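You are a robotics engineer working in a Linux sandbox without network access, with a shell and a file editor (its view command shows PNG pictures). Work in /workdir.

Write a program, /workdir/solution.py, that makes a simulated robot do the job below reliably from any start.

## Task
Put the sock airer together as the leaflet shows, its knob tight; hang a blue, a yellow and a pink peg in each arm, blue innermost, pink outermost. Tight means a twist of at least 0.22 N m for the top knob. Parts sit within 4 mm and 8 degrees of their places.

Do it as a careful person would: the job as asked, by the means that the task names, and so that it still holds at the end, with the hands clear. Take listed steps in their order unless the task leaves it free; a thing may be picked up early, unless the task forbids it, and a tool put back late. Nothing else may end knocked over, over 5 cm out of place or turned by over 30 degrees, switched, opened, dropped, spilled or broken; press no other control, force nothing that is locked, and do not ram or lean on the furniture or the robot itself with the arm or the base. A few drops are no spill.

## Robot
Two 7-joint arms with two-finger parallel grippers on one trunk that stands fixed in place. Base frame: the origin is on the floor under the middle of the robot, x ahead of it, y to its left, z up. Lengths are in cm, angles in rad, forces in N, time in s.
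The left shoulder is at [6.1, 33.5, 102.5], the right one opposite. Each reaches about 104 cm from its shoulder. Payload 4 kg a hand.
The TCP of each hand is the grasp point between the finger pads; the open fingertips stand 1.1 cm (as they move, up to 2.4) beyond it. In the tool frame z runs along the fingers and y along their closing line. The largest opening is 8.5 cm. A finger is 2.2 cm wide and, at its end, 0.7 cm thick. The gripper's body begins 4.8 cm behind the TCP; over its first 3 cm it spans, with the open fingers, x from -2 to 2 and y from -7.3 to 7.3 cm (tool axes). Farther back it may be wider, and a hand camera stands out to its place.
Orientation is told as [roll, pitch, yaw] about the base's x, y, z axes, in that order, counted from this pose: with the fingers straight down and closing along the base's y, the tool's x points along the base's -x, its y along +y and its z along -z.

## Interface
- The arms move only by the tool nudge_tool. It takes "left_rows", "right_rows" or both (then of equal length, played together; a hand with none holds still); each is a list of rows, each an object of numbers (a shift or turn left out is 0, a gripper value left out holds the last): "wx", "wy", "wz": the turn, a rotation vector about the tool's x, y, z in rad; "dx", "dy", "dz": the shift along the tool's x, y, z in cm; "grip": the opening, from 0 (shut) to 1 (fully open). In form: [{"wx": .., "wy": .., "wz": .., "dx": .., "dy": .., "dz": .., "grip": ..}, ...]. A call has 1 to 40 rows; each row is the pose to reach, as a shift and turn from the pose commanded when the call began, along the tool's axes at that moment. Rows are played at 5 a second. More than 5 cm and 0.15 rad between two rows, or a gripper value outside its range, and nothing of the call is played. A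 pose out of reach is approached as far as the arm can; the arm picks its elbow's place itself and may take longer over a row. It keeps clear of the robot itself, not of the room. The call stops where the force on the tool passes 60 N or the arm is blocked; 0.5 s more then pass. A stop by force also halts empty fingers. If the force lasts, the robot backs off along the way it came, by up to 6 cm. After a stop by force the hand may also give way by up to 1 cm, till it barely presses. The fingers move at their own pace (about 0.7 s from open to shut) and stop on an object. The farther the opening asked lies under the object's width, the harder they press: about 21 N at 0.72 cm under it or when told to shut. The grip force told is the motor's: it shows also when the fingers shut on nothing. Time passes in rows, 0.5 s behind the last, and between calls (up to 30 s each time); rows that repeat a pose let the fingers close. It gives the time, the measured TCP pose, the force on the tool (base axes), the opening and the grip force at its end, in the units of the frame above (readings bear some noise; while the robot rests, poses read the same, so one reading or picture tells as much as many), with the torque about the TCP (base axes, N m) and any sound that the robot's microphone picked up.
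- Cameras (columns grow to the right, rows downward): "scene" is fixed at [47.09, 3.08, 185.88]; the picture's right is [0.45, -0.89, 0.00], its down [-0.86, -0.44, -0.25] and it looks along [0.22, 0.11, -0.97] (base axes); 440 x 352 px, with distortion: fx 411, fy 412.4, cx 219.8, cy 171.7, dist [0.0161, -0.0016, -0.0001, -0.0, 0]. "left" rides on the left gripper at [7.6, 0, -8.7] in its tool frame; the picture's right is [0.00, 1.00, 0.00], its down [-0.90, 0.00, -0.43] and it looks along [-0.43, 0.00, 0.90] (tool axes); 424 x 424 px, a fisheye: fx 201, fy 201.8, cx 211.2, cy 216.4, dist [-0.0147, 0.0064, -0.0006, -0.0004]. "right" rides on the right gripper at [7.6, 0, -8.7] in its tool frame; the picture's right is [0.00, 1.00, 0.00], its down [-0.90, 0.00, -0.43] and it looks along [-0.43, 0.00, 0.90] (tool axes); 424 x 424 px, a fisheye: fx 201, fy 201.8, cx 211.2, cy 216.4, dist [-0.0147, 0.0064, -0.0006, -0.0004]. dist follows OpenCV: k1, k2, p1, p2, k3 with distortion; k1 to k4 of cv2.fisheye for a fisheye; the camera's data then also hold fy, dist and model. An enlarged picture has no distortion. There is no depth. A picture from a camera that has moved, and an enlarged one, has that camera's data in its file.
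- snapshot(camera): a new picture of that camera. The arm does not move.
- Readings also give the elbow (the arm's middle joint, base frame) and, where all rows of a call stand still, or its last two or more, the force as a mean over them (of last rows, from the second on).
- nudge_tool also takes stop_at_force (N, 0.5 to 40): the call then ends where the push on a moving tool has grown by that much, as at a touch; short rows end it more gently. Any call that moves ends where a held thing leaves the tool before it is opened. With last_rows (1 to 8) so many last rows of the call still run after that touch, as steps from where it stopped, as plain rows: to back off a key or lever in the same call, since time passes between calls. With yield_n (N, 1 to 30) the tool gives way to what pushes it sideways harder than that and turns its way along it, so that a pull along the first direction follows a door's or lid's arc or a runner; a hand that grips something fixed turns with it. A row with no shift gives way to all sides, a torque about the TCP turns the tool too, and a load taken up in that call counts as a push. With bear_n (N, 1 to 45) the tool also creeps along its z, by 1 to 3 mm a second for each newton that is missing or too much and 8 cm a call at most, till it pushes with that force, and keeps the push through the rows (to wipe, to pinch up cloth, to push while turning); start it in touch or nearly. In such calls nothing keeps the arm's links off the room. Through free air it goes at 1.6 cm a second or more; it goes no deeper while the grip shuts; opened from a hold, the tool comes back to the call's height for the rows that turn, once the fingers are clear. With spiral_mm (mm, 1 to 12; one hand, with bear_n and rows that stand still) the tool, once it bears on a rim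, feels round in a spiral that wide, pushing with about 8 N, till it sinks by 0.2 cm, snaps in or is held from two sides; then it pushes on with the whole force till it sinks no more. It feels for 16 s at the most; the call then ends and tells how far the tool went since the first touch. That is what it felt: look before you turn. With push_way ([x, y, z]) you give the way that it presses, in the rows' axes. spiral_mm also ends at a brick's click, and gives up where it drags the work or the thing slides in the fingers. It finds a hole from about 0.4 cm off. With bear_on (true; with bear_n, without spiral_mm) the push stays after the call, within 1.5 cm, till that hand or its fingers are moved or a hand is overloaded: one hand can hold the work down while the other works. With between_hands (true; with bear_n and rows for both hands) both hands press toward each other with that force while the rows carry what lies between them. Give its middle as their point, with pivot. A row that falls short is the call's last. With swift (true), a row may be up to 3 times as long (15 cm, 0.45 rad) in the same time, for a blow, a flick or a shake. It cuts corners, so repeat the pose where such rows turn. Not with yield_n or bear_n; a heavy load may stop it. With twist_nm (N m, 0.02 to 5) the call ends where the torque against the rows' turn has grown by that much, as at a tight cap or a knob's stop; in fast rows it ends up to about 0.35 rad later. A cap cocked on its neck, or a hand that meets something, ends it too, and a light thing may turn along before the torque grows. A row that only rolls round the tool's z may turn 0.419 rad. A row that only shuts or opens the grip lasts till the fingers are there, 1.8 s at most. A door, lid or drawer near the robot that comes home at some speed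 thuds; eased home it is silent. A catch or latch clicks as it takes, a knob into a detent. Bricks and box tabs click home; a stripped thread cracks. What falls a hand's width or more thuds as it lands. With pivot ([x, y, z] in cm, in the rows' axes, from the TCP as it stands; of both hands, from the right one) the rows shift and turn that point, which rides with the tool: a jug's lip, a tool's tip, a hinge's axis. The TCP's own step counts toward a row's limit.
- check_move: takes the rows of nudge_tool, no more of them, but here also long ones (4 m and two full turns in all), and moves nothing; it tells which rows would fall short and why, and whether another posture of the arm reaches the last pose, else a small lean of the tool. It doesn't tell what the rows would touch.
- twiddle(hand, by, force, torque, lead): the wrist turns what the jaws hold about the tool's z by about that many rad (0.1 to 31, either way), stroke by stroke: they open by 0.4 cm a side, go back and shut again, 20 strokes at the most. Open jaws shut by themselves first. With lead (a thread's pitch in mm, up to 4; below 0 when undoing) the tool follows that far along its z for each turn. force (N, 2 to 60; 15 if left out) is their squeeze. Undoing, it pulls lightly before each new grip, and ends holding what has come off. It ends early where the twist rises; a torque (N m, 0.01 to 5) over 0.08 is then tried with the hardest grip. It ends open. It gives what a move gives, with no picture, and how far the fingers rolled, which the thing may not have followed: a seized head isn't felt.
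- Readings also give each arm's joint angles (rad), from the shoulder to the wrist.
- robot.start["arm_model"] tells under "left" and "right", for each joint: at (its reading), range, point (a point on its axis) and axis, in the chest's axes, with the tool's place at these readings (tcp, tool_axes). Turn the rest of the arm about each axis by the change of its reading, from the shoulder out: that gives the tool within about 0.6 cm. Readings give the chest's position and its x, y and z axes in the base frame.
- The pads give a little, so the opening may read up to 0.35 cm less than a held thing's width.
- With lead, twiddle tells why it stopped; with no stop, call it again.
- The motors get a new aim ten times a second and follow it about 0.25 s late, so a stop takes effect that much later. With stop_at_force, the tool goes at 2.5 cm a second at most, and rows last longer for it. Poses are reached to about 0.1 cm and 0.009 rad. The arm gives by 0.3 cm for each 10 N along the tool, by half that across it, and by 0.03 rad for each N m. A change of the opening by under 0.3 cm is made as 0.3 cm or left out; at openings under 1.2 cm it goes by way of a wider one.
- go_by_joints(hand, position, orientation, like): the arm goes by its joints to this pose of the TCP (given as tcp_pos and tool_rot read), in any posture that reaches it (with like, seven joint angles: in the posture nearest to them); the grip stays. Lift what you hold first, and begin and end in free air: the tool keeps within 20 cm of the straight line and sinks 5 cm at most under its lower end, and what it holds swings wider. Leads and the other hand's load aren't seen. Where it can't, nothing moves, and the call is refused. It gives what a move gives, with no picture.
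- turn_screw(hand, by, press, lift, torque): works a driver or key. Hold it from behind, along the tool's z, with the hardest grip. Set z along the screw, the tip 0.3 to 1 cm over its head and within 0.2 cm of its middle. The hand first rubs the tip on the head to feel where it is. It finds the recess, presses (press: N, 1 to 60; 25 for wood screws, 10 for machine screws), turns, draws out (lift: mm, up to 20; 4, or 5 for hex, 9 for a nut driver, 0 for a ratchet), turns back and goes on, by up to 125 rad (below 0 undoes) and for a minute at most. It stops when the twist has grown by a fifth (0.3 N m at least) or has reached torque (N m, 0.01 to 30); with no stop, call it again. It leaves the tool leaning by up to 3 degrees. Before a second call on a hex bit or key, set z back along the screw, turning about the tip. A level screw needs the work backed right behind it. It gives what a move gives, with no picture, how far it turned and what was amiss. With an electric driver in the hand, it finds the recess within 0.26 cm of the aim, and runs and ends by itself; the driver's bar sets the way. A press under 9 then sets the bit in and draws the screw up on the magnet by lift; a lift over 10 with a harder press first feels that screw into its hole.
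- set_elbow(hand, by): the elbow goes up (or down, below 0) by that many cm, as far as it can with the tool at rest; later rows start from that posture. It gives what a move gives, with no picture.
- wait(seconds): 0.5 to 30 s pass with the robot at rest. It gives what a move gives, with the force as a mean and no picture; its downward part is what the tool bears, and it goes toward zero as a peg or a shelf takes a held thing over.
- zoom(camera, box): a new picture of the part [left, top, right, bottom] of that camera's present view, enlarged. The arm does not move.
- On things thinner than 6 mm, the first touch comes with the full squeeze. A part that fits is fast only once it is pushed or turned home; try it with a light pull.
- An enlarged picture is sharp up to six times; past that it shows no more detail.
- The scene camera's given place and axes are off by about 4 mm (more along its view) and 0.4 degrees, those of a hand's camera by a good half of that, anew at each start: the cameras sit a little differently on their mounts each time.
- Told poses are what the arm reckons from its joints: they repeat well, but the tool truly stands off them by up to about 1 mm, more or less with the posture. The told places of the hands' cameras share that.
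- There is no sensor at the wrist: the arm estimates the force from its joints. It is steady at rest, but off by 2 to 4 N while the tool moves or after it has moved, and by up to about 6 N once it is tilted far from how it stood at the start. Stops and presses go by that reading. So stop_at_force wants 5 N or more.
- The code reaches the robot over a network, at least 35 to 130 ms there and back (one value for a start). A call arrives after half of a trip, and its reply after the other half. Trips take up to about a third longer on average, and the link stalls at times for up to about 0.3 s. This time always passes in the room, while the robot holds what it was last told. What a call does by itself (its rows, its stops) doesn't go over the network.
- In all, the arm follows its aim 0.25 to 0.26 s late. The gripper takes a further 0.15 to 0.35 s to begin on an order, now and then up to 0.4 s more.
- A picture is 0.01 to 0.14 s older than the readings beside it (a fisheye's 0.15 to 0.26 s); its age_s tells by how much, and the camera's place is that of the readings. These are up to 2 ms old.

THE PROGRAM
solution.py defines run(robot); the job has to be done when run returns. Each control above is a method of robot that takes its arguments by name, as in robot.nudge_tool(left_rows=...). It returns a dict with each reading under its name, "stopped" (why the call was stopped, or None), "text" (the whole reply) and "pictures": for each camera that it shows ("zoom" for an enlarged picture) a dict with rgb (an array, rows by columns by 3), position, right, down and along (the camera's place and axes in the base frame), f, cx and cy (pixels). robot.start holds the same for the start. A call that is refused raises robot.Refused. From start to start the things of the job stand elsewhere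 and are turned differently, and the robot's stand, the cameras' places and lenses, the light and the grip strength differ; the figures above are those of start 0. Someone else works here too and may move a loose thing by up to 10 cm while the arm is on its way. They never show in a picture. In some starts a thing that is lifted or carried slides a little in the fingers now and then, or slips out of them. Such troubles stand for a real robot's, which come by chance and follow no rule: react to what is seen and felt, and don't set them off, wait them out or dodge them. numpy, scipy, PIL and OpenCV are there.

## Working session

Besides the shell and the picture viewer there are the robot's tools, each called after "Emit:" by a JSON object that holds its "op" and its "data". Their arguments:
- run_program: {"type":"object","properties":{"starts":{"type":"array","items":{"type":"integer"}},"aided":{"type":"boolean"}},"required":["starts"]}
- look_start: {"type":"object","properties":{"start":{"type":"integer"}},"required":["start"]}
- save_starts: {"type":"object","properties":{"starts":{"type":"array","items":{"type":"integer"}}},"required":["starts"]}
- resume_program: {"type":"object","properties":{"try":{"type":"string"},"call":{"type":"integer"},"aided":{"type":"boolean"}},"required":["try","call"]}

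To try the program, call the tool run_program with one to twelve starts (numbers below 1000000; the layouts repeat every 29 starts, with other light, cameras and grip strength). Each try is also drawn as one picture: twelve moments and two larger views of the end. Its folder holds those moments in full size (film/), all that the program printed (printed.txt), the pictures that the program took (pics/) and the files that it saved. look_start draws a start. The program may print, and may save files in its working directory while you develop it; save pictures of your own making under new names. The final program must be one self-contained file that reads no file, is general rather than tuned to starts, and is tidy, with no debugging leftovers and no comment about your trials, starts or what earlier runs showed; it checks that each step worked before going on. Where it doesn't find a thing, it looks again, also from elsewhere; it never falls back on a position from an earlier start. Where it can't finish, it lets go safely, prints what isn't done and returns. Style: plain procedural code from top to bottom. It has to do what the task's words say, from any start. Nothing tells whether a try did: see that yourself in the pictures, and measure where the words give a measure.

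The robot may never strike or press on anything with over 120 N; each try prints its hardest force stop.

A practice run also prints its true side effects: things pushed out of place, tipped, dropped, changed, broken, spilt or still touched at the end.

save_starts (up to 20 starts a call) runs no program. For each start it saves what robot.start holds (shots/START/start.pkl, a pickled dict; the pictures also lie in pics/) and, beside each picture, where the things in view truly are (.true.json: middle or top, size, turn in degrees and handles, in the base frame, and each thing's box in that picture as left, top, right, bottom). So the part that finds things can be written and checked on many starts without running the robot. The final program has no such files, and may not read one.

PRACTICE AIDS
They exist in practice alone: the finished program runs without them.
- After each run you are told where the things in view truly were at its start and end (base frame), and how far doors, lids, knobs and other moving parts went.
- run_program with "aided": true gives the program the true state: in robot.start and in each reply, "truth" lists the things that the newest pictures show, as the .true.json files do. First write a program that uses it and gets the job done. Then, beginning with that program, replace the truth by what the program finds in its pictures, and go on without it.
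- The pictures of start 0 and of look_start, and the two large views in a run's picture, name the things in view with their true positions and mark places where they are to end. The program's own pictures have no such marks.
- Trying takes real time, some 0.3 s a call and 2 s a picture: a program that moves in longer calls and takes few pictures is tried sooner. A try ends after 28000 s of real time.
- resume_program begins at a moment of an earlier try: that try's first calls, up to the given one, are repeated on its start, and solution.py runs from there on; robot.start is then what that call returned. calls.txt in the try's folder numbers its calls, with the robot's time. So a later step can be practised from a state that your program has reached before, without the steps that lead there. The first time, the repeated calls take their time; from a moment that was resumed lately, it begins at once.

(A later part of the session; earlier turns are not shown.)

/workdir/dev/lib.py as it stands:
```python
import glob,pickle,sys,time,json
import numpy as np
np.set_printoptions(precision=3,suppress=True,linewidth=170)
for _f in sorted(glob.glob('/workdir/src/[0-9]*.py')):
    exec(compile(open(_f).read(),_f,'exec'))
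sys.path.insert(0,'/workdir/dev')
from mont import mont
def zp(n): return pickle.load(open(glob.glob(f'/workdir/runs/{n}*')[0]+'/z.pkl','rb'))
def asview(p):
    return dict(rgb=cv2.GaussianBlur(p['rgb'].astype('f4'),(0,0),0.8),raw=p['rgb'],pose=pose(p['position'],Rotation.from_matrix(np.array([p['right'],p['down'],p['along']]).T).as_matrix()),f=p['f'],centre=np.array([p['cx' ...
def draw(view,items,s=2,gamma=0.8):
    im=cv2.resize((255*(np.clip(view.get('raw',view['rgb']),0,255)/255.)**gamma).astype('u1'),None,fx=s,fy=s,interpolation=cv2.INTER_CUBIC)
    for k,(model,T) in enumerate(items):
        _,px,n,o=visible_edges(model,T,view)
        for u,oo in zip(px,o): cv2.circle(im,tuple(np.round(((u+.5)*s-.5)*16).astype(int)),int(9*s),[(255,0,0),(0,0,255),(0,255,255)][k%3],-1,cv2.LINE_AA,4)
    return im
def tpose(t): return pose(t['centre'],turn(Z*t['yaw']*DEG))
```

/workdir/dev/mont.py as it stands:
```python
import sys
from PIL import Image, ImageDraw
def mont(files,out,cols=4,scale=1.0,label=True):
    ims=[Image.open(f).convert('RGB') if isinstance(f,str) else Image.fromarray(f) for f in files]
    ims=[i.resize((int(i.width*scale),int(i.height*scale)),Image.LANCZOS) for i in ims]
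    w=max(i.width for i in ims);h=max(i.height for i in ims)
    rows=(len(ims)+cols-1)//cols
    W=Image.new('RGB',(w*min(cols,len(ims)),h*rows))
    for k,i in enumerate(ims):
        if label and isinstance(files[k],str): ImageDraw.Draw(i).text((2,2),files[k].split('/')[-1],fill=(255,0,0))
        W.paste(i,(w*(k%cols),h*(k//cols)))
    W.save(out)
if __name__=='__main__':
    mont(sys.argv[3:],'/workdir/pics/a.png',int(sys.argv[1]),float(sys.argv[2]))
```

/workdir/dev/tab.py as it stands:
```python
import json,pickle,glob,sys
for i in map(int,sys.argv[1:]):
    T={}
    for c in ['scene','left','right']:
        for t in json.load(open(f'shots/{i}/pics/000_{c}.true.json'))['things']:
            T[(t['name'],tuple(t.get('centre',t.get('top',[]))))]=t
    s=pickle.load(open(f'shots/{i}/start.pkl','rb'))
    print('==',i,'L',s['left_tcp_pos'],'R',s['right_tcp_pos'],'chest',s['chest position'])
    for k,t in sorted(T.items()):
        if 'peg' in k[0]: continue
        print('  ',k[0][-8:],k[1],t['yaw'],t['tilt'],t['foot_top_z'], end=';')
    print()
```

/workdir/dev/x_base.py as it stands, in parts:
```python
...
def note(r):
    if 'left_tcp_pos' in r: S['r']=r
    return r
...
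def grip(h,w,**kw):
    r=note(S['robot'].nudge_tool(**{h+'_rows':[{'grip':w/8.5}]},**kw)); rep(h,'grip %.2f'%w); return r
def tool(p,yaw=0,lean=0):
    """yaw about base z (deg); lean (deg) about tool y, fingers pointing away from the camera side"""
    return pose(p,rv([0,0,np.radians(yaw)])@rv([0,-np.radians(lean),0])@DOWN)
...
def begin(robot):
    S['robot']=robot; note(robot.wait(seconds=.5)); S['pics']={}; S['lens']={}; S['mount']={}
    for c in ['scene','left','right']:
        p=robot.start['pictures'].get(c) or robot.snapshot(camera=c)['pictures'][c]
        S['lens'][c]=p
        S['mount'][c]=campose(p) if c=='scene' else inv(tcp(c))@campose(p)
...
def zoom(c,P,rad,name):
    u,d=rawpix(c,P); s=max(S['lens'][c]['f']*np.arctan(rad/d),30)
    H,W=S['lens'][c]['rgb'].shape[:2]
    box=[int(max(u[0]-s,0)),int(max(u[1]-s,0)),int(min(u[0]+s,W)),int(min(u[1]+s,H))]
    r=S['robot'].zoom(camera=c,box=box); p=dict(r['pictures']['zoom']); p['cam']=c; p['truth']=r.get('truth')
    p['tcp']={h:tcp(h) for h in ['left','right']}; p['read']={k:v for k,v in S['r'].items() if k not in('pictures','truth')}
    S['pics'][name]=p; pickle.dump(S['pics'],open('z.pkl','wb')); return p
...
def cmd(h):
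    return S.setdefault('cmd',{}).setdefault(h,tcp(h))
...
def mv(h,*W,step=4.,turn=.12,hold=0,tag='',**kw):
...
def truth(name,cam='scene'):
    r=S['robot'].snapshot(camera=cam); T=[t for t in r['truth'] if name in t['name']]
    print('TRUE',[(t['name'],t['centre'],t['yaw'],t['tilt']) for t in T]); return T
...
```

View /workdir/pics/a.png

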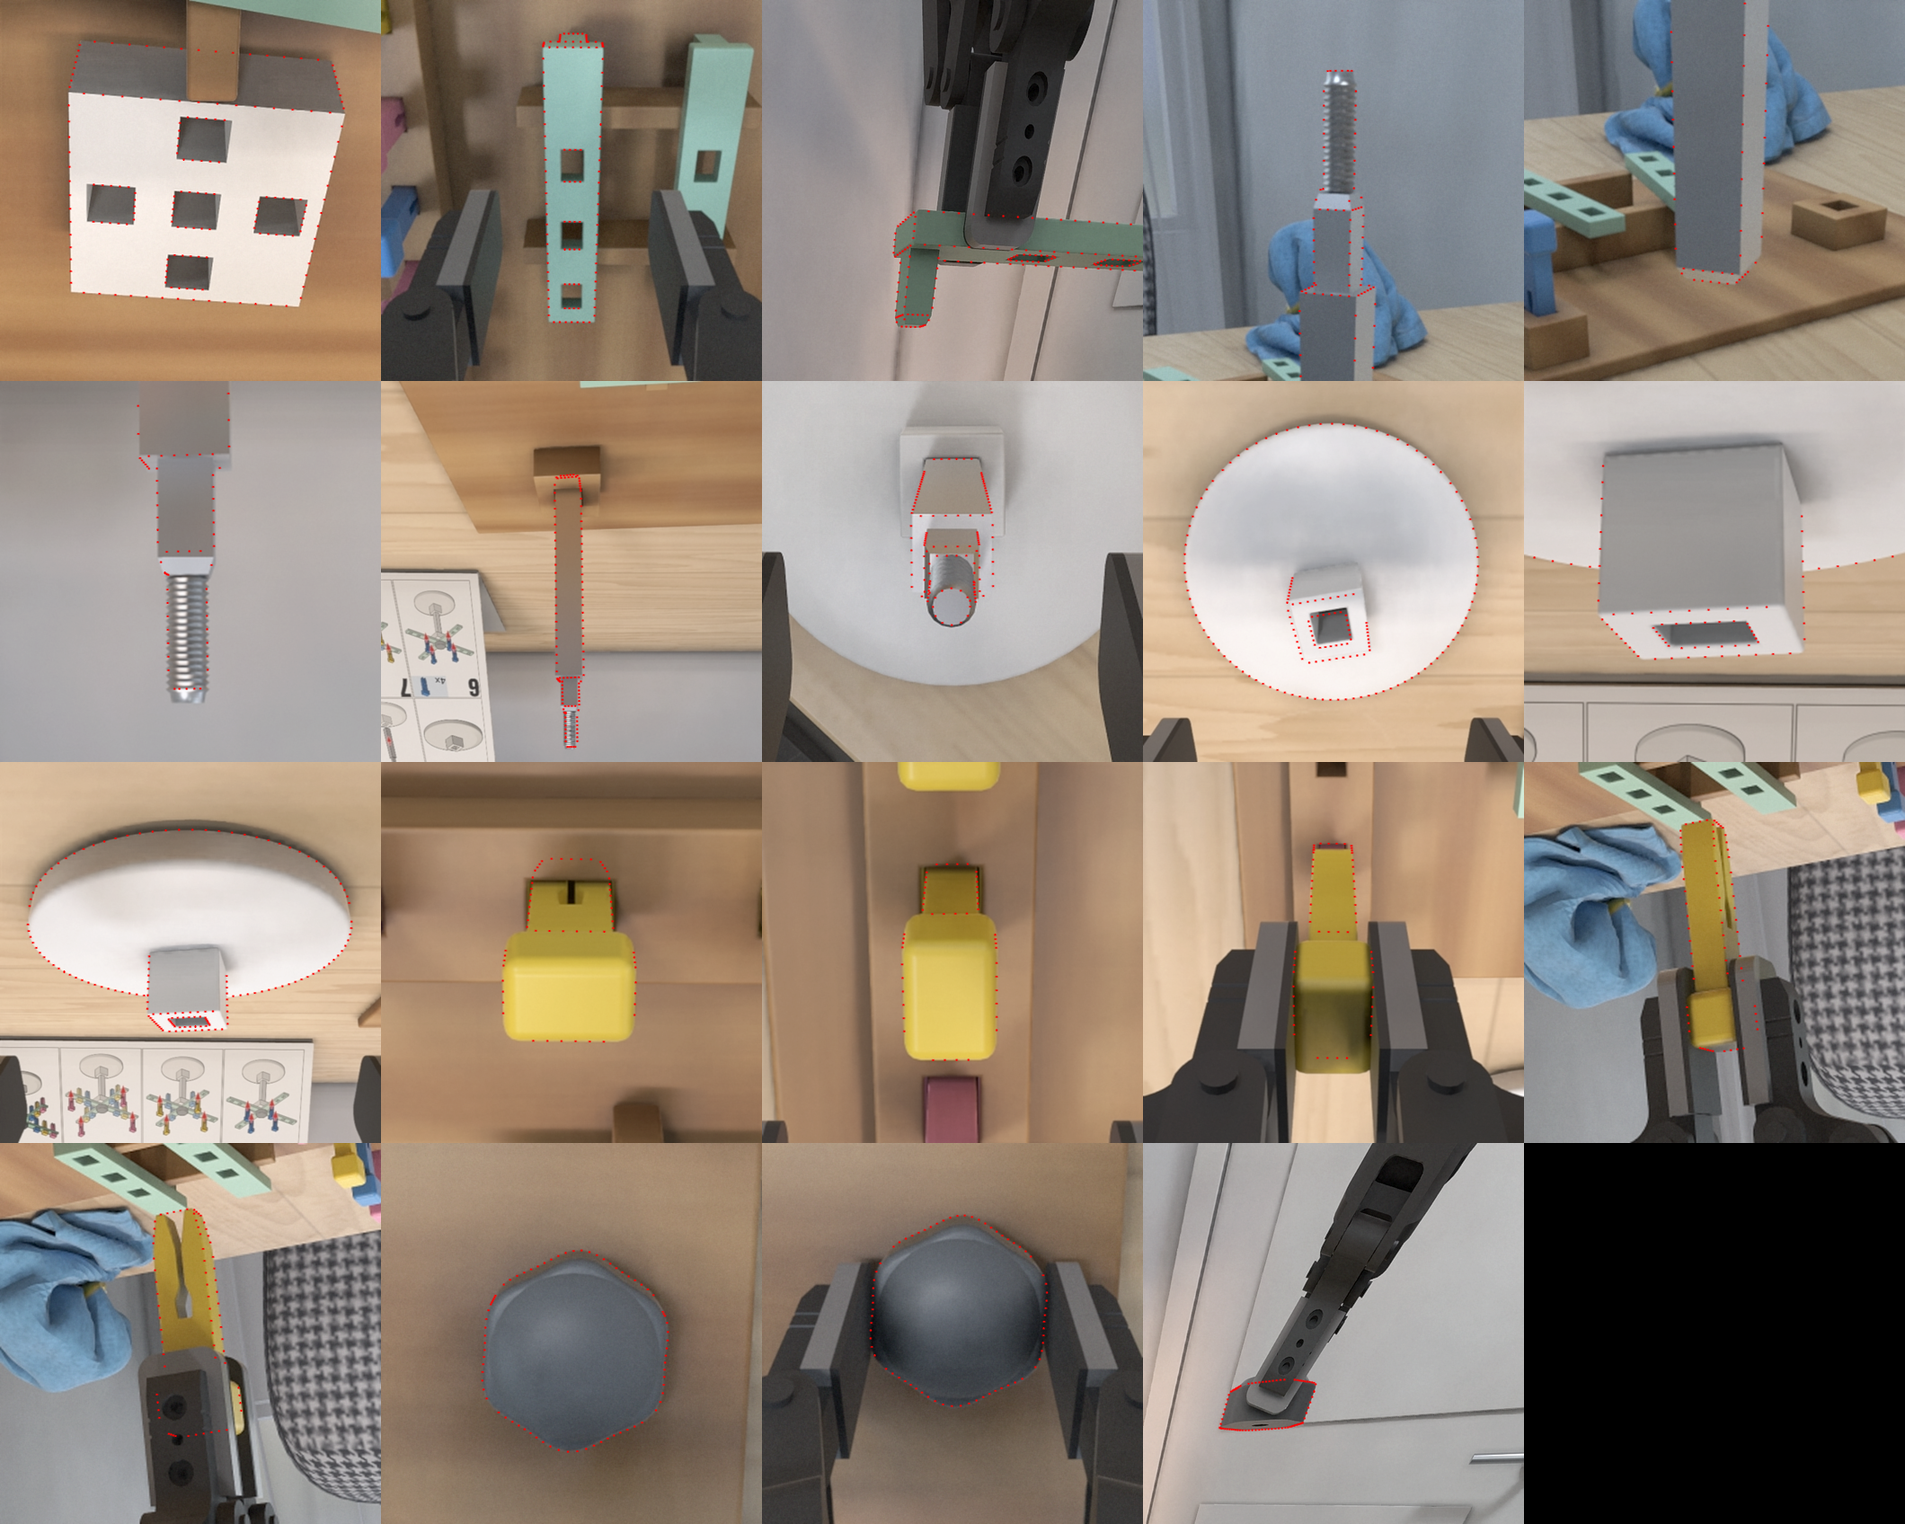

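```bash
cd /workdir; cat dev/x3.py; echo ------; cat dev/x4.py; echo -----; cut -c1-330 runs/008_start1/printed.txt; tail -30 runs/008_start1/calls.txt | cut -c1-200; python3 dev/tab.py 1
```

```text
def run(robot):
    begin(robot)
    L,R='left','right'
    np.set_printoptions(precision=3,suppress=True,linewidth=170)
    note(robot.go_by_joints(hand=R,position=[50,-33,100],orientation=[0,0,3.1416],like=[0,.5,0,1.4,0,1.2,0])); rep(R,'joints')
    note(robot.go_by_joints(hand=L,position=[50,33,100],orientation=[0,0,3.1416],like=[0,.5,0,1.4,0,1.2,0])); rep(L,'joints')
    # foot (78.5,14.6) yaw -59
    mv(L,tool([65,30,100],-90),tool([78.5,14.6,85],-149,-15),tool([78.5,14.6,77],-149,-15)); grip(L,0)
    mv(L,tool([78.5,14.6,80],-149,-15),tool([60.2,10,80],-135,-15),tool([60.2,10,77],-135,-15),step=1,hold=5,tag='foot down'); grip(L,8.5)
    mv(L,tool([60,10,88],-135,-15)); truth('foot',L); zoom(L,[60,10,77],3,'socket'); zoom(L,[60,10,74],9,'foot')
    # post (83,41.6) yaw -80
    mv(L,tool([60,10,100],-135,-15),tool([83,41.6,96],-170,-20)); grip(L,4); zoom(L,[83,41.6,88],4,'post_pre'); zoom(L,[83,41.6,84],9,'post_pre2')
    mv(L,tool([83,41.6,86.5],-170,-20),step=2); grip(L,0); zoom(L,[83,41.6,80],8,'post_held')
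    mv(L,tool([83,41.6,97],-170,-20),step=1.5,tag='post up'); mv(L,tool([60,10,97],-135,-20))
    mv(R,tool([55,-30,100],-110),tool([52,-7,82],-115,-75),tag='side'); zoom(R,[60,10,84.5],2.5,'post_bottom'); zoom(R,[60,10,91],11,'post_all')
    mv(L,tool([60,10,92],-135,-20),step=1);zoom(L,[60,10,78],3,'post_over'); zoom(R,[60,10,78],3,'post_over_side'); truth('post',R)
    mv(L,tool([60,10,86.5],-135,-20),step=.3,stop_at_force=6,tag='post in')
    mv(L,cmd(L),hold=2,bear_n=12,spiral_mm=3,push_way=down_way(L),tag='spiral'); truth('post',R)
    grip(L,4); settle(L); mv(L,up(cmd(L),10)); truth('post',R); zoom(R,[60,10,89],3.5,'post_top');zoom(L,[60,10,89],3.5,'post_top2')
    mv(L,tool([55,45,100],-135))
    # hub (80.3,-11.8) yaw -82
    mv(R,tool([60,-20,98],-90,-20),tool([80.3,-11.8,82],-172,-15)); zoom(R,[80.3,-11.8,75],4.5,'hub'); snap(R,'hub_snap')
    mv(R,tool([80.3,-11.8,75.4],-172,-15),step=2); grip(R,0); zoom(R,[80.3,-11.8,75],4.5,'hub_held')
    mv(R,tool([80.3,-11.8,85],-172,-15),tool([70,-5,98],-150,-15),tool([60,10,98],-135,-15),tool([60,10,95.5],-135,-15)); zoom(R,[60,10,93],4.5,'hub_over'); truth('hub',R)
    mv(L,tool([60,45,100],-225),tool([52,26,83],-235,-80),tag='side'); zoom(L,[60,10,92],5,'hub_over_side')
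    mv(R,tool([60,10,88],-135,-15),step=.3,stop_at_force=6,tag='hub in');zoom(R,[60,10,90],4.5,'hub_on')
    mv(R,cmd(R),hold=2,bear_n=12,spiral_mm=3,push_way=down_way(R),tag='spiral'); truth('hub',R)
    grip(R,8.5); settle(R); mv(R,up(cmd(R),8)); truth('hub',R); zoom(L,[60,10,89],4.5,'hub_on_side'); zoom(R,[60,10,89],4.5,'hub_on2')
    # arm (65,-14.4) yaw -92
    A=pose([65,-14.4,74.7],rv([0,0,np.radians(-92)])); G=tool([-3.9,0,2.3],0)
    grip(R,4); mv(R,tool([65,-10,98],-92),up(A@G,8)); zoom(R,A[:3,3],8,'arm'); mv(R,A@G,step=2); grip(R,0)
    mv(R,up(A@G,8),step=2); zoom(R,(up(A,8)@[-5,0,0,1])[:3],3.5,'arm_held'); zoom(R,up(A,8)[:3,3],7,'arm_held2')
    mv(R,up(A@G,22))
    B=pose([60,10,0],rv([0,0,np.radians(-135)]))@pose([8,0,89.0])
    mv(R,up(B@G,7)); zoom(L,(up(B,7)@[-6,0,0,1])[:3],2.5,'tenon');zoom(L,up(B,7)[:3,3],8,'arm_side'); truth('arm',L)
    mv(R,up(B@G,3)); zoom(R,(B@[-6,0,1,1])[:3],4,'arm_over'); zoom(L,(B@[-6,0,1,1])[:3],4,'arm_over_side')
    mv(R,up(B@G,-1),step=.3,stop_at_force=6,tag='arm in')
    mv(R,cmd(R),hold=2,bear_n=10,spiral_mm=3,tag='spiral'); truth('arm',L); zoom(L,(B@[-5,0,1,1])[:3],4,'arm_in_side')
    grip(R,4); settle(R); mv(R,up(cmd(R),8)); truth('arm',L); zoom(L,B[:3,3],9,'arm_in_side2'); zoom(R,(B@[-5,0,1,1])[:3],6,'arm_in')
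------
def dark(p,z):
    g=p['rgb'].astype(float); m=((g.max(2)<110)&(g[...,0]-g[...,2]<8)).astype('u1'); m=cv2.morphologyEx(m,cv2.MORPH_OPEN,np.ones((5,5)))
    n,lab,st,c=cv2.connectedComponentsWithStats(m); ok=[i for i in range(1,n) if st[i,4]>1500]; u=c[min(ok,key=lambda i:np.linalg.norm(c[i]-np.array(m.shape[::-1])/2))]
    d=(u[0]-p['cx'])/p['f']*p['right']+(u[1]-p['cy'])/p['f']*p['down']+p['along']; return p['position']+d*(z-p['position'][2])/d[2]
def run(robot):
    print(robot.start.keys())
    begin(robot)
    L,R='left','right'
    np.set_printoptions(precision=3,suppress=True,linewidth=170)
    mv(R,tool([55,-25,98],-170)); grip(R,7)
    K=dark(zoom('scene',[79,-27,74],8,'k0'),74); print(K)
    mv(R,tool(K+[0,0,8],-180,-20),hold=3); K=dark(zoom(R,K,4,'k1'),74); print(K)
    mv(R,tool(K+[0,0,1.5],-180,-20),step=2,hold=3); grip(R,0); zoom(R,K,4,'k2')
    mv(R,tool(K+[0,0,18],-180,-20),tool([52,-5,98],-170,-20),hold=3); zoom(L,[52,-5,96.5],3,'k_side')
    mv(R,tool([52,5,103],-120,-80),hold=3); zoom(L,[52,6,103],4,'k_under')
    mv(R,tool([52,-5,98],-170,-20),tool([72,-3,98],-170,-20),tool([72,2,80],-170,-20));mv(R,tool([72,2,74.65],-170,-20),step=1); grip(R,7); mv(R,tool([72,2,82],-170,-20)); grip(R,4)
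    mv(L,tool([52,35,98],-235,-70),tool([55,45,100],-200),tag='back')
    for h,c,yaw,goal,lean in [(L,[74.1,45.3,74.7],85,45,0),(R,[70.5,-14.6,74.7],-92,-45,-10),(L,[66.7,46.5,74.7],-80,135,0)]:
        A=pose(c,rv([0,0,np.radians(yaw)])); G=tool([-3.9,0,2.85],0,lean)
        hub=truth('hub','right')[0]
        B=pose(hub['centre'][:2]+[0],rv([0,0,np.radians(goal)]))@pose([8,0,89.3])
        home=tool([55,45 if h==L else -20,98],-170 if h==L else -100)
        mv(h,home,up(A@G,8),hold=3); mv(h,A@G,step=2,hold=2); grip(h,0); mv(h,up(A@G,20),home,up(B@G,5),hold=3)
        mv(h,up(B@G,-.5),step=.3,stop_at_force=6,tag='arm in')
        if tcp(h)[2,3]>(B@G)[2,3]+.5: mv(h,cmd(h),hold=2,bear_n=8,spiral_mm=4,push_way=down_way(h),tag='spiral')
        grip(h,4); settle(h); mv(h,up(cmd(h),5),home)
    truth('arm')
    grip(L,7); mv(L,tool([70,30,98],-200,-10),tool([74,2,98],-180,-20),tool([72,2,82],-170,-10),hold=3,tag='over knob'); K=dark(zoom(L,[72,2,73.1],4,'k3'),73.1); print(K)
-----
dict_keys(['stopped', 'text', 'clock', 'left_tcp_pos', 'left_tool_rot', 'left_force', 'left_wrist_torque', 'left_opening', 'left_gripper_force', 'left_joint angles', 'left_elbow', 'right_tcp_pos', 'right_tool_rot', 'right_force', 'right_wrist_torque', 'right_opening', 'right_gripper_force', 'right_joint angles', 'right_elbow', '
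grip 7.00 t 162.4 p [54.89, -25.01, 97.99] [0.0, -0.002, -2.969] F [-0.6, 1.3, -0.3] M [-0.31, 0.05, 0.18] op 7.01 0.0 q [0.145, 0.494, -0.024, 1.419, 0.01, 1.229, 0.003] None []
[ 75.764 -26.51   74.   ]
err [-0.18 -0.02 -0.1 ] [ 0.     0.007 -0.006] real 1.8  t 165.2 p [75.58, -26.53, 81.9] [0.0, 0.342, 3.136] F [-1.2, -0.5, 0.9] M [-0.01, -0.03, 0.2] op 7.01 0.1 q [0.134, 0.911, 0.052, 1.239, -0.003, 0.651, -0.112] None []
[ 75.245 -26.491  74.   ]
err [-0.22 -0.04 -0.08] [ 0.     0.007 -0.006] real 1.5  t 167.4 p [75.03, -26.53, 75.42] [0.0, 0.342, 3.136] F [-1.3, 0.7, -0.2] M [-0.12, -0.11, 0.12] op 7.01 0.1 q [0.136, 0.997, 0.052, 1.293, -0.005, 0.511, -0.115] None []
grip 0.00 t 169.4 p [75.04, -26.54, 75.45] [0.0, 0.342, 3.136] F [-1.3, 0.7, -0.2] M [-0.12, -0.12, 0.11] op 4.19 26.9 q [0.136, 0.997, 0.052, 1.293, -0.005, 0.511, -0.115] None []
err [-0.2  -0.04 -0.09] [ 0.     0.    -0.006] real 3.1  t 184.8 p [75.05, -26.53, 75.46] [0.0, 0.349, 3.136] F [-1.1, 0.4, 1.1] M [-0.11, 0.02, 0.0] op 4.19 26.8 q [0.164, 0.993, 0.11, 1.306, -0.101, 0.499, -0.045] None []
grip 7.00 t 186.3 p [75.05, -26.52, 75.42] [0.0, 0.349, 3.136] F [-2.3, 0.4, 0.8] M [-0.09, -0.16, -0.01] op 7.01 0.0 q [0.166, 0.995, 0.11, 1.304, -0.101, 0.503, -0.045] None []
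err [-0.19 -0.05 -0.1 ] [-0.001  0.002 -0.004] real 1.7  t 187.9 p [75.06, -26.54, 91.9] [0.001, 0.347, 3.138] F [-1.4, 1.0, 0.6] M [-0.23, -0.15, 0.09] op 7.01 0.0 q [0.173, 0.778, 0.131, 1.166, -0.075, 0.857, -0.059] None []
grip 4.00 t 189.3 p [75.08, -26.56, 91.9] [0.0, 0.349, 3.138] F [-1.8, 1.2, 0.9] M [-0.22, -0.19, 0.08] op 3.97 0.1 q [0.173, 0.778, 0.131, 1.166, -0.075, 0.855, -0.059] None []
err [0.06 0.04 0.08] [ 0.002 -0.001 -0.004] real 3.2 back t 193.4 p [55.06, 45.04, 100.08] [-0.002, 0.0, 2.789] F [-0.6, 0.1, 0.8] M [0.05, 0.01, 0.02] op 4.03 0.0 q [-0.421, 0.522, -0.3, 1.332, 0.154, 1.309, 0.471] None []
TRUE [('square hub', [59.9, 9.8, 88.8], -45.0, 2)]
grip 0.00 t 202.4 p [73.78, 41.34, 77.56] [0.0, -0.004, 1.485] F [0.3, 0.0, 0.2] M [0.13, 0.05, 0.04] op 2.21 26.8 q [-0.258, 1.208, -0.461, 0.737, 0.454, 1.265, 1.597] None []
err [0.05 0.01 0.52] [-0.001  0.001 -0.   ] real 6.8 arm in t 217.8 p [62.85, 12.71, 92.17] [0.0, 0.002, 0.785] F [-0.1, 0.4, 1.4] M [0.07, 0.07, -0.01] op 2.21 26.2 q [0.037, 0.913, -0.747, 1.031, 0.578, 1.388, 1.684] stopped in row 19 (left hand): the force on the tool changed by as much as was asked; the commanded pose now li
grip 4.00 t 219.0 p [62.74, 12.68, 92.2] [0.0, 0.002, 0.785] F [-0.4, 0.2, 0.4] M [0.08, 0.01, -0.02] op 4.0 0.0 q [0.037, 0.911, -0.749, 1.035, 0.576, 1.384, 1.681] None []
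cmd off [ 0.11  0.03 -0.03]
TRUE [('square hub', [60.1, 10.0, 88.8], -45.0, 0)]
grip 0.00 t 234.7 p [70.5, -10.74, 77.82] [0.002, 0.175, -1.613] F [-4.5, 0.9, 6.7] M [-0.23, -0.08, -0.16] op 0.0 17.3 q [0.147, 1.136, -0.309, 0.871, 0.127, 1.101, 1.201] None []
err [  7.51 -17.83 -12.94] [ 0.    0.   -0.83] real 2.4  t 235.8 p [70.51, -10.73, 84.21] [0.0, 0.175, -1.615] F [-2.5, 0.7, -0.9] M [-0.16, -0.25, -0.16] op 0.0 21.0 q [0.148, 1.066, -0.318, 0.812, 0.119, 1.229, 1.192] stopped in row 3 (right hand): the held thing left the tool; the commanded pose is now the measured one []
err [-0.04 -0.   -0.02] [ 0.003 -0.002 -0.002] real 14.1 arm in t 251.1 p [62.96, 7.1, 91.63] [0.004, 0.175, -0.787] F [-2.1, 0.4, -0.6] M [-0.18, -0.26, -0.14] op 0.0 20.5 q [0.515, 1.257, -0.403, 0.127, 0.215, 1.799, 1.751] None []
grip 4.00 t 252.6 p [62.94, 7.1, 91.61] [0.004, 0.175, -0.787] F [-2.1, 0.5, -0.5] M [-0.19, -0.25, -0.13] op 4.0 0.0 q [0.515, 1.257, -0.403, 0.129, 0.215, 1.798, 1.751] None []
cmd off [0.05 0.   0.04]
err [ 7.81 27.06 -5.18] [0.174 0.05  0.956] real 1.3  t 255.0 p [62.81, 7.06, 92.82] [0.004, 0.174, -0.786] F [-2.3, -1.4, -0.3] M [0.07, -0.15, -0.06] op 4.0 0.0 q [0.534, 1.283, -0.398, 0.021, 0.216, 1.874, 1.761] None []
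TRUE [('square hub', [60.0, 10.0, 88.8], -45.0, 0)]
grip 0.00 t 262.7 p [66.15, 50.32, 77.7] [0.004, 0.0, -1.4] F [-0.8, -0.4, 3.7] M [0.07, 0.25, -0.14] op 2.21 26.2 q [-0.194, 1.011, 0.197, 1.112, -0.194, 1.033, -1.344] None []
err [2.13 3.01 1.06] [-0.141  0.019  0.161] real 9.4  t 269.8 p [59.23, 15.91, 98.21] [0.12, 0.077, 2.522] F [23.2, 40.4, 12.6] M [-4.87, 1.94, 3.87] op 2.21 26.7 q [0.003, 0.665, -0.442, 1.19, 0.138, 1.293, 0.234] None []
err [2.29 3.14 0.99] [-0.142  0.027  0.163] real 5.6 arm in t 274.3 p [59.39, 16.04, 92.64] [0.126, 0.071, 2.524] F [26.6, 41.8, 10.8] M [-5.07, 2.56, 3.9] op 2.21 27.3 q [-0.003, 0.721, -0.435, 1.278, 0.154, 1.162, 0.234] None []
grip 4.00 t 275.6 p [59.41, 16.08, 92.63] [0.122, 0.068, 2.524] F [26.4, 41.8, 10.1] M [-5.06, 2.5, 3.86] op 4.0 0.1 q [0.0, 0.723, -0.433, 1.274, 0.157, 1.168, 0.232] None [('heard', 'thud')]
cmd off [-2.3  -3.18 -0.97]
err [ 2.19 -3.84  2.82] [ 0.14  -0.033 -0.169] real 2.7  t 280.7 p [57.19, 41.16, 100.82] [-0.136, 0.045, -3.139] F [0.1, 0.0, 0.3] M [-0.01, 0.04, 0.02] op 4.0 0.0 q [-0.169, 0.492, -0.145, 1.347, 0.211, 1.262, -0.021] None []
TRUE [('slotted arm', [66.0, 21.9, 73.4], -61.0, 180), ('slotted arm', [65.7, 15.6, 89.2], 45.0, 1), ('slotted arm', [54.4, 4.3, 89.2], -135.0, 1), ('slotted arm', [62.0, -13.2, 73.8], -92.0, 72)]
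grip 7.00 t 282.2 p [62.81, 7.06, 92.84] [0.005, 0.175, -0.787] F [-1.9, 0.0, 0.6] M [-0.08, -0.1, -0.01] op 7.01 0.1 q [0.534, 1.283, -0.398, 0.021, 0.216, 1.874, 1.761] None []
err [-11.97  34.08  10.13] [-0.198  0.074  2.289] real 1.0  t 283.3 p [63.28, 7.59, 92.13] [0.011, 0.181, -0.843] F [-3.2, -0.6, -0.4] M [0.05, -0.33, -0.05] op 7.01 0.0 q [0.534, 1.293, -0.4, 0.021, 0.211, 1.848, 1.707] None []
[ 76.991 -30.839  74.   ]
err [-13.49  38.76  15.81] [-0.203  0.07   2.29 ] real 1.7  t 284.7 p [63.5, 7.92, 91.31] [0.016, 0.179, -0.841] F [-1.5, -2.1, 9.2] M [-0.33, 0.21, -0.01] op 7.12 3.1 q [0.536, 1.306, -0.398, 0.017, 0.209, 1.834, 1.707] None []
grip 0.00 t 286.3 p [63.69, 7.25, 92.56] [0.024, 0.18, -0.841] F [-8.5, -12.8, 24.8] M [-0.35, 0.06, 0.19] op 0.0 17.0 q [0.524, 1.279, -0.396, 0.038, 0.204, 1.833, 1.712] None []
err [-7.63 39.   13.24] [-0.206  0.06   2.289] real 2.8  t 287.8 p [63.36, 8.16, 92.24] [0.024, 0.18, -0.84] F [-3.3, 0.2, 2.4] M [-0.1, -0.39, -0.02] op 0.0 21.5 q [0.539, 1.292, -0.394, 0.021, 0.204, 1.836, 1.703] stopped in row 1 (right hand): the held thing left the tool; the commanded pose is now the measured one []
grip 7.00 t 299.5 p [71.01, -30.82, 75.5] [0.0, 0.347, -3.14] F [-2.5, 0.1, -0.1] M [-0.06, -0.27, 0.12] op 7.01 0.1 q [0.119, 0.922, 0.141, 1.492, -0.253, 0.394, 0.168] None []
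grip 0.00 t 303.1 p [71.03, -30.8, 75.72] [0.002, 0.0, -3.138] F [-0.7, 1.2, -0.1] M [-0.11, 0.09, -0.05] op 0.0 21.7 q [0.075, 1.096, 0.106, 0.974, -0.106, 1.077, 0.026] None []
TRUE [('square post', [61.2, 10.4, 83.1], -37.0, 0)]
TRUE [('square hub', [61.2, 10.4, 88.8], -37.0, 0)]
err [-0.21 -0.7  -0.09] [-0.    -0.006 -0.007] real 4.0 over t 308.0 p [60.99, 9.7, 95.51] [0.004, 0.004, -2.363] F [-2.2, -0.7, 0.7] M [0.07, -0.12, -0.01] op 0.0 21.4 q [0.66, 1.23, -0.038, 0.019, 0.04, 1.887, 0.119] None []
err [ 0.72 -1.97  1.24] [ 0.138 -0.034 -0.166] real 4.4 side t 312.8 p [58.72, 30.03, 84.24] [-0.262, 1.346, 1.407] F [-1.5, -0.6, 0.2] M [0.35, 0.31, 0.27] op 4.0 0.1 q [-0.962, 1.492, -0.995, 1.332, -0.241, 1.131, 2.121] None []
124 254.2 s wait
125 255.0 s nudge_tool
126 255.2 s snapshot
127 259.4 s nudge_tool
128 261.4 s nudge_tool
129 262.7 s nudge_tool
130 269.8 s nudge_tool
131 274.3 s nudge_tool
132 275.6 s nudge_tool
133 277.2 s wait
134 280.7 s nudge_tool
135 280.8 s snapshot
136 282.2 s nudge_tool
137 283.3 s nudge_tool
138 283.4 s zoom
139 284.7 s nudge_tool
140 286.3 s nudge_tool
141 287.8 s nudge_tool
142 296.4 s nudge_tool
143 297.9 s nudge_tool
144 299.5 s nudge_tool
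145 301.5 s nudge_tool
146 303.1 s nudge_tool
147 303.4 s zoom
148 303.5 s snapshot
149 303.6 s snapshot
150 308.0 s nudge_tool
151 312.8 s nudge_tool
152 312.9 s zoom
153 313.1 s zoom
== 1 L [57.02, 49.13, 97.47] R [49.07, -53.02, 102.8] chest [0.01, 0.02, 102.46]
   rer foot (78.5, 14.6, 74.6) -59.0 0 [72.0, 77.2];   tted arm (65.0, -14.4, 74.7) -92.0 0 [73.3, 76.1];   tted arm (66.7, 46.5, 74.7) -80.0 0 [73.3, 76.1];   tted arm (70.5, -14.6, 74.7) -92.0 0 [73.3, 76.1];   tted arm (74.1, 45.3, 74.7) 85.0 0 [73.3, 76.1];   uare hub (80.3, -11.8, 74.0) -82.0 0 [72.9, 75.1];   are post (83.0, 41.6, 81.8) -80.0 0 [72.9, 90.8];
```

```bash
cd /workdir; sed -n 100,122p runs/008_start1/calls.txt; python3 - <<'E'
import json
for t in json.load(open('shots/1/pics/000_scene.true.json')) if isinstance(json.load(open('shots/1/pics/000_scene.true.json')),list) else json.load(open('shots/1/pics/000_scene.true.json'))['things']: print({k:t[k] for k in t if k in('name','centre','yaw','tilt','size')})
E
```

```text
100 182.4 s nudge_tool
101 184.8 s nudge_tool
102 186.3 s nudge_tool
103 187.9 s nudge_tool
104 189.3 s nudge_tool
105 193.4 s nudge_tool
106 193.5 s snapshot
107 198.9 s nudge_tool
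108 201.0 s nudge_tool
109 202.4 s nudge_tool
110 211.1 s nudge_tool
111 213.1 s nudge_tool
112 217.8 s nudge_tool
113 219.0 s nudge_tool
114 220.7 s wait
115 226.1 s nudge_tool
116 226.2 s snapshot
117 231.1 s nudge_tool
118 233.1 s nudge_tool
119 234.7 s nudge_tool
120 235.8 s nudge_tool
121 244.5 s nudge_tool
122 251.1 s nudge_tool
{'name': 'airer foot', 'centre': [78.5, 14.6, 74.6], 'size': [15.0, 15.0, 5.2], 'yaw': -59.0, 'tilt': 0}
{'name': 'square post', 'centre': [83.0, 41.6, 81.8], 'size': [1.6, 1.6, 17.9], 'yaw': -80.0, 'tilt': 0}
{'name': 'square hub', 'centre': [80.3, -11.8, 74.0], 'size': [5.6, 5.6, 2.2], 'yaw': -82.0, 'tilt': 0}
{'name': 'slotted arm', 'centre': [66.7, 46.5, 74.7], 'size': [13.6, 2.2, 2.8], 'yaw': -80.0, 'tilt': 0}
{'name': 'slotted arm', 'centre': [74.1, 45.3, 74.7], 'size': [13.6, 2.2, 2.8], 'yaw': 85.0, 'tilt': 0}
{'name': 'slotted arm', 'centre': [65.0, -14.4, 74.7], 'size': [13.6, 2.2, 2.8], 'yaw': -92.0, 'tilt': 0}
{'name': 'slotted arm', 'centre': [70.5, -14.6, 74.7], 'size': [13.6, 2.2, 2.8], 'yaw': -92.0, 'tilt': 0}
{'name': 'pink airer peg', 'centre': [57.9, 52.7, 75.9], 'size': [2.0, 1.4, 6.0], 'yaw': -80.0, 'tilt': 0}
{'name': 'blue airer peg', 'centre': [58.7, 48.6, 75.9], 'size': [2.0, 1.4, 6.0], 'yaw': -80.0, 'tilt': 0}
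{'name': 'yellow airer peg', 'centre': [59.4, 44.4, 75.9], 'size': [2.0, 1.4, 6.0], 'yaw': -80.0, 'tilt': 0}
{'name': 'yellow airer peg', 'centre': [60.2, 40.3, 75.9], 'size': [2.0, 1.4, 6.0], 'yaw': -80.0, 'tilt': 0}
{'name': 'pink airer peg', 'centre': [60.9, 36.2, 75.9], 'size': [2.0, 1.4, 6.0], 'yaw': -80.0, 'tilt': 0}
{'name': 'blue airer peg', 'centre': [61.7, 32.0, 75.9], 'size': [2.0, 1.4, 6.0], 'yaw': -80.0, 'tilt': 0}
{'name': 'yellow airer peg', 'centre': [57.8, -6.3, 75.9], 'size': [2.0, 1.4, 6.0], 'yaw': -92.0, 'tilt': 0}
{'name': 'pink airer peg', 'centre': [57.6, -10.5, 75.9], 'size': [2.0, 1.4, 6.0], 'yaw': -92.0, 'tilt': 0}
{'name': 'blue airer peg', 'centre': [57.4, -14.7, 75.9], 'size': [2.0, 1.4, 6.0], 'yaw': -92.0, 'tilt': 0}
```

```bash
cd /workdir; cat > dev/x5.py <<'E'
def dark(p,z):
    g=p['rgb'].astype(float); m=((g.max(2)<125)&(g[...,0]-g[...,2]<8)).astype('u1'); m=cv2.morphologyEx(m,cv2.MORPH_CLOSE,np.ones((9,9))); m=cv2.morphologyEx(m,cv2.MORPH_OPEN,np.ones((5,5)))
    n,lab,st,c=cv2.connectedComponentsWithStats(m); ok=[i for i in range(1,n) if st[i,4]>1500]; i=min(ok,key=lambda i:np.linalg.norm(c[i]-np.array(m.shape[::-1])/2)); u=st[i,:2]+st[i,2:4]/2
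    d=(u[0]-p['cx'])/p['f']*p['right']+(u[1]-p['cy'])/p['f']*p['down']+p['along']; return p['position']+d*(z-p['position'][2])/d[2]
def run(robot):
    begin(robot)
    L,R='left','right'
    np.set_printoptions(precision=3,suppress=True,linewidth=170)
    grip(R,7); K=np.array([75.05,-26.5,74.])
    mv(R,tool(K+[0,0,8],-180,-10),hold=3)
    mv(R,tool(K+[0,0,1.5],-180,-10),step=2,hold=3); grip(R,0)
    mv(R,tool(K+[0,0,12],-180,-10),tool([60,-3,100],-170,-10),tool([52,-5,100],-170,-10),tool([66,-1,100],-135,-10),tool([67,1,80],-135,-10));mv(R,tool([67,1,74.65],-135,-10),step=1); grip(R,6); mv(R,tool([67,1,100],-135,-10),tool([50,-33,100],-135,-10))
    grip(L,6); mv(L,tool([66,15,100],-200,0),tool([66,2,100],-135,0),tool([67,1,82],-135,0),hold=3,tag='over knob'); K=dark(zoom(L,[67,1,73],4,'k3'),73.0); print(K)
    mv(L,tool([K[0],K[1],74.7],-135,0),step=1,hold=3,tag='at knob'); grip(L,0); zoom(L,[67,1,73],4,'k4')
    mv(L,tool([65,3,100],-135,0),tool([60.1,10,100],-180),tool([60.1,10,96],-180),hold=3,tag='over'); zoom(L,[60,10,93],4,'k5'); truth('post',L)
    mv(R,tool([50,-20,100],-110,-30),tool([55,-7,88],-110,-80),hold=3,tag='side'); zoom(R,[60,10,92],4,'k6')
    mv(L,tool([60.1,10,92],-180),step=.3,stop_at_force=6,tag='on'); zoom(R,[60,10,92],4,'k7')
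    r=mv(L,cmd(L),hold=2,bear_n=8,spiral_mm=3,tag='spiral'); print(r['text']); zoom(R,[60,10,92],4,'k8')
    for k in range(3):
        r=note(robot.twiddle(hand=L,by=20,lead=1.25,torque=.35)); print(r['text']); zoom(R,[60,10,92],4,'k9_%d'%k)
        print([t for t in r['truth'] if 'knob' in t['name']] if 'truth' in r else None); truth('knob',R)
E
cat dev/x_base.py dev/x5.py > solution.py
```

```text
(no output)
```

Emit:
{"op": "resume_program", "data": {"try": "008_start1", "call": 115, "aided": true}}

```text
start 1: the program crashed; ended at 256 s after 15 calls; force stops 0; side effects: none; picture: runs/009_start1/film.png
truly, at the start (base frame, cm): airer foot middle [78.5, 14.6, 74.6], turned -59.0 degrees; square post middle [83.0, 41.6, 81.8], turned -80.0 degrees; square hub middle [80.3, -11.8, 74.0], turned -82.0 degrees; slotted arm middle [66.7, 46.5, 74.7], turned -80.0 degrees; slotted arm middle [74.1, 45.3, 74.7], turned 85.0 degrees; slotted arm middle [65.0, -14.4, 74.7], turned -92.0 degrees; slotted arm middle [70.5, -14.6, 74.7], turned -92.0 degrees; pink airer peg middle [57.9, 52.7, 75.9], turned -80.0 degrees; blue airer peg middle [58.7, 48.6, 75.9], turned -80.0 degrees; yellow airer peg middle [59.4, 44.4, 75.9], turned -80.0 degrees; yellow airer peg middle [60.2, 40.3, 75.9], turned -80.0 degrees; pink airer peg middle [60.9, 36.2, 75.9], turned -80.0 degrees; blue airer peg middle [61.7, 32.0, 75.9], turned -80.0 degrees; yellow airer peg middle [57.8, -6.3, 75.9], turned -92.0 degrees; pink airer peg middle [57.6, -10.5, 75.9], turned -92.0 degrees; blue airer peg middle [57.4, -14.7, 75.9], turned -92.0 degrees
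truly, at the end (base frame, cm): airer foot middle [60.1, 10.0, 74.6], turned -45.0 degrees; square post middle [60.1, 10.0, 83.1], turned -45.0 degrees; square hub middle [60.1, 10.0, 88.8], turned -45.0 degrees; slotted arm middle [66.7, 46.5, 74.7], turned -80.0 degrees; slotted arm middle [65.7, 15.7, 89.2], turned 45.0 degrees; slotted arm middle [54.4, 4.3, 89.2], turned -135.0 degrees; slotted arm middle [70.5, -14.6, 74.7], turned -92.0 degrees; pink airer peg middle [57.9, 52.7, 75.9], turned -80.0 degrees; blue airer peg middle [58.7, 48.6, 75.9], turned -80.0 degrees; yellow airer peg middle [59.4, 44.4, 75.9], turned -80.0 degrees; yellow airer peg middle [60.2, 40.3, 75.9], turned -80.0 degrees; pink airer peg middle [60.9, 36.2, 75.9], turned -80.0 degrees; blue airer peg middle [61.7, 32.0, 75.9], turned -80.0 degrees; yellow airer peg middle [57.8, -6.3, 75.9], turned -92.0 degrees; pink airer peg middle [57.6, -10.5, 75.9], turned -92.0 degrees; blue airer peg middle [57.4, -14.7, 75.9], turned -92.0 degrees
grip 7.00 t 229.1 p [75.1, -26.57, 91.91] [0.0, 0.349, 3.136] F [-0.5, 0.6, 1.6] M [-0.13, 0.09, 0.2] op 7.01 0.0 q [0.173, 0.778, 0.131, 1.166, -0.075, 0.855, -0.061] None []
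grip 0.00 t 234.7 p [74.98, -26.57, 75.55] [0.004, 0.173, -3.136] F [-3.5, -1.1, 2.4] M [0.09, -0.33, -0.04] op 0.0 20.9 q [0.145, 1.079, 0.105, 1.037, -0.094, 0.857, -0.042] None []
grip 6.00 t 244.2 p [66.95, 0.92, 74.64] [0.002, 0.171, -2.358] F [-0.9, -1.4, -0.8] M [-0.14, -0.2, 0.04] op 6.05 0.1 q [0.454, 1.114, -0.077, 0.995, 0.026, 0.871, 0.286] None []
grip 6.00 t 249.7 p [55.08, 44.97, 97.96] [0.0, 0.004, -2.972] F [-1.1, -0.3, -0.1] M [0.09, -0.09, 0.07] op 6.0 0.0 q [-0.367, 0.525, -0.202, 1.382, 0.106, 1.241, -0.014] None []
err [ 0.13  0.07 -0.04] [-0.001  0.004  0.002] real 3.9 over knob t 255.7 p [67.13, 1.07, 81.96] [-0.002, -0.004, -2.354] F [-0.1, 0.1, 0.7] M [-0.06, 0.04, -0.14] op 6.0 0.2 q [0.443, 1.154, -0.129, 0.639, 0.119, 1.356, -1.309] None []
Traceback (most recent call last):
  File "solution.py", line 106, in run
    grip(L,6); mv(L,tool([66,15,100],-200,0),tool([66,2,100],-135,0),tool([67,1,82],-135,0),hold=3,tag='over knob'); K=dark(zoom(L,[67,1,73],4,'k3'),73.0); print(K)
                                                                                                                       ~~~~^^^^^^^^^^^^^^^^^^^^^^^^^^^^^^^
  File "solution.py", line 96, in dark
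    n,lab,st,c=cv2.connectedComponentsWithStats(m); ok=[i for i in range(1,n) if st[i,4]>1500]; i=min(ok,key=lambda i:np.linalg.norm(c[i]-np.array(m.shape[::-1])/2)); u=st[i,:2]+st[i,2:4]/2
                                                                                                  ~~~^^^^^^^^^^^^^^^^^^^^^^^^^^^^^^^^^^^^^^^^^^^^^^^^^^^^^^^^^^^^^^^^
ValueError: min() iterable argument is empty
```

View /workdir/runs/009_start1/film.png

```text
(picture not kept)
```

```bash
cd /workdir; cat > /tmp/k.py <<'E'
import sys; sys.path.insert(0,'dev')
from lib import *
z=zp('008'); print(z.keys())
g=lambda n:(255*(z[n]['rgb']/255.)**.55).astype('u1')
for n in z: print(n,z[n]['tcp']['right'][:3,3],z[n]['position'],z[n]['f'])
mont([g(n) for n in ['k0','k1','k2','k_side','k_under'] if n in z],'pics/a.png',3,1.5)
E
python3 /tmp/k.py
```

```text
dict_keys(['k0', 'k1', 'k2', 'k_side', 'k_under', 'k1b', 'k4', 'knob_over_side', 'knob_over'])
k0 [ 54.89 -25.01  97.99] [ 31.79  -3.26 187.27] 2717.9
k1 [ 75.58 -26.53  81.9 ] [ 79.76 -26.49  92.6 ] 976.7
k2 [ 75.04 -26.54  75.45] [ 79.23 -26.51  86.11] 610.1
k_side [51.96 -5.02 98.02] [47.51 31.83 91.58] 474.4
k_under [ 51.98   5.   103.  ] [47.51 31.84 91.58] 258.3
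k1b [63.28  7.59 92.13] [ 59.28  11.85 101.97] 681.9
k4 [ 71.03 -30.8   75.72] [ 78.55 -30.71  84.38] 623.6
knob_over_side [61.01  9.67 95.55] [57.56 36.84 93.48] 897.0
knob_over [61.01  9.67 95.55] [ 66.28  14.97 104.23] 555.7
```

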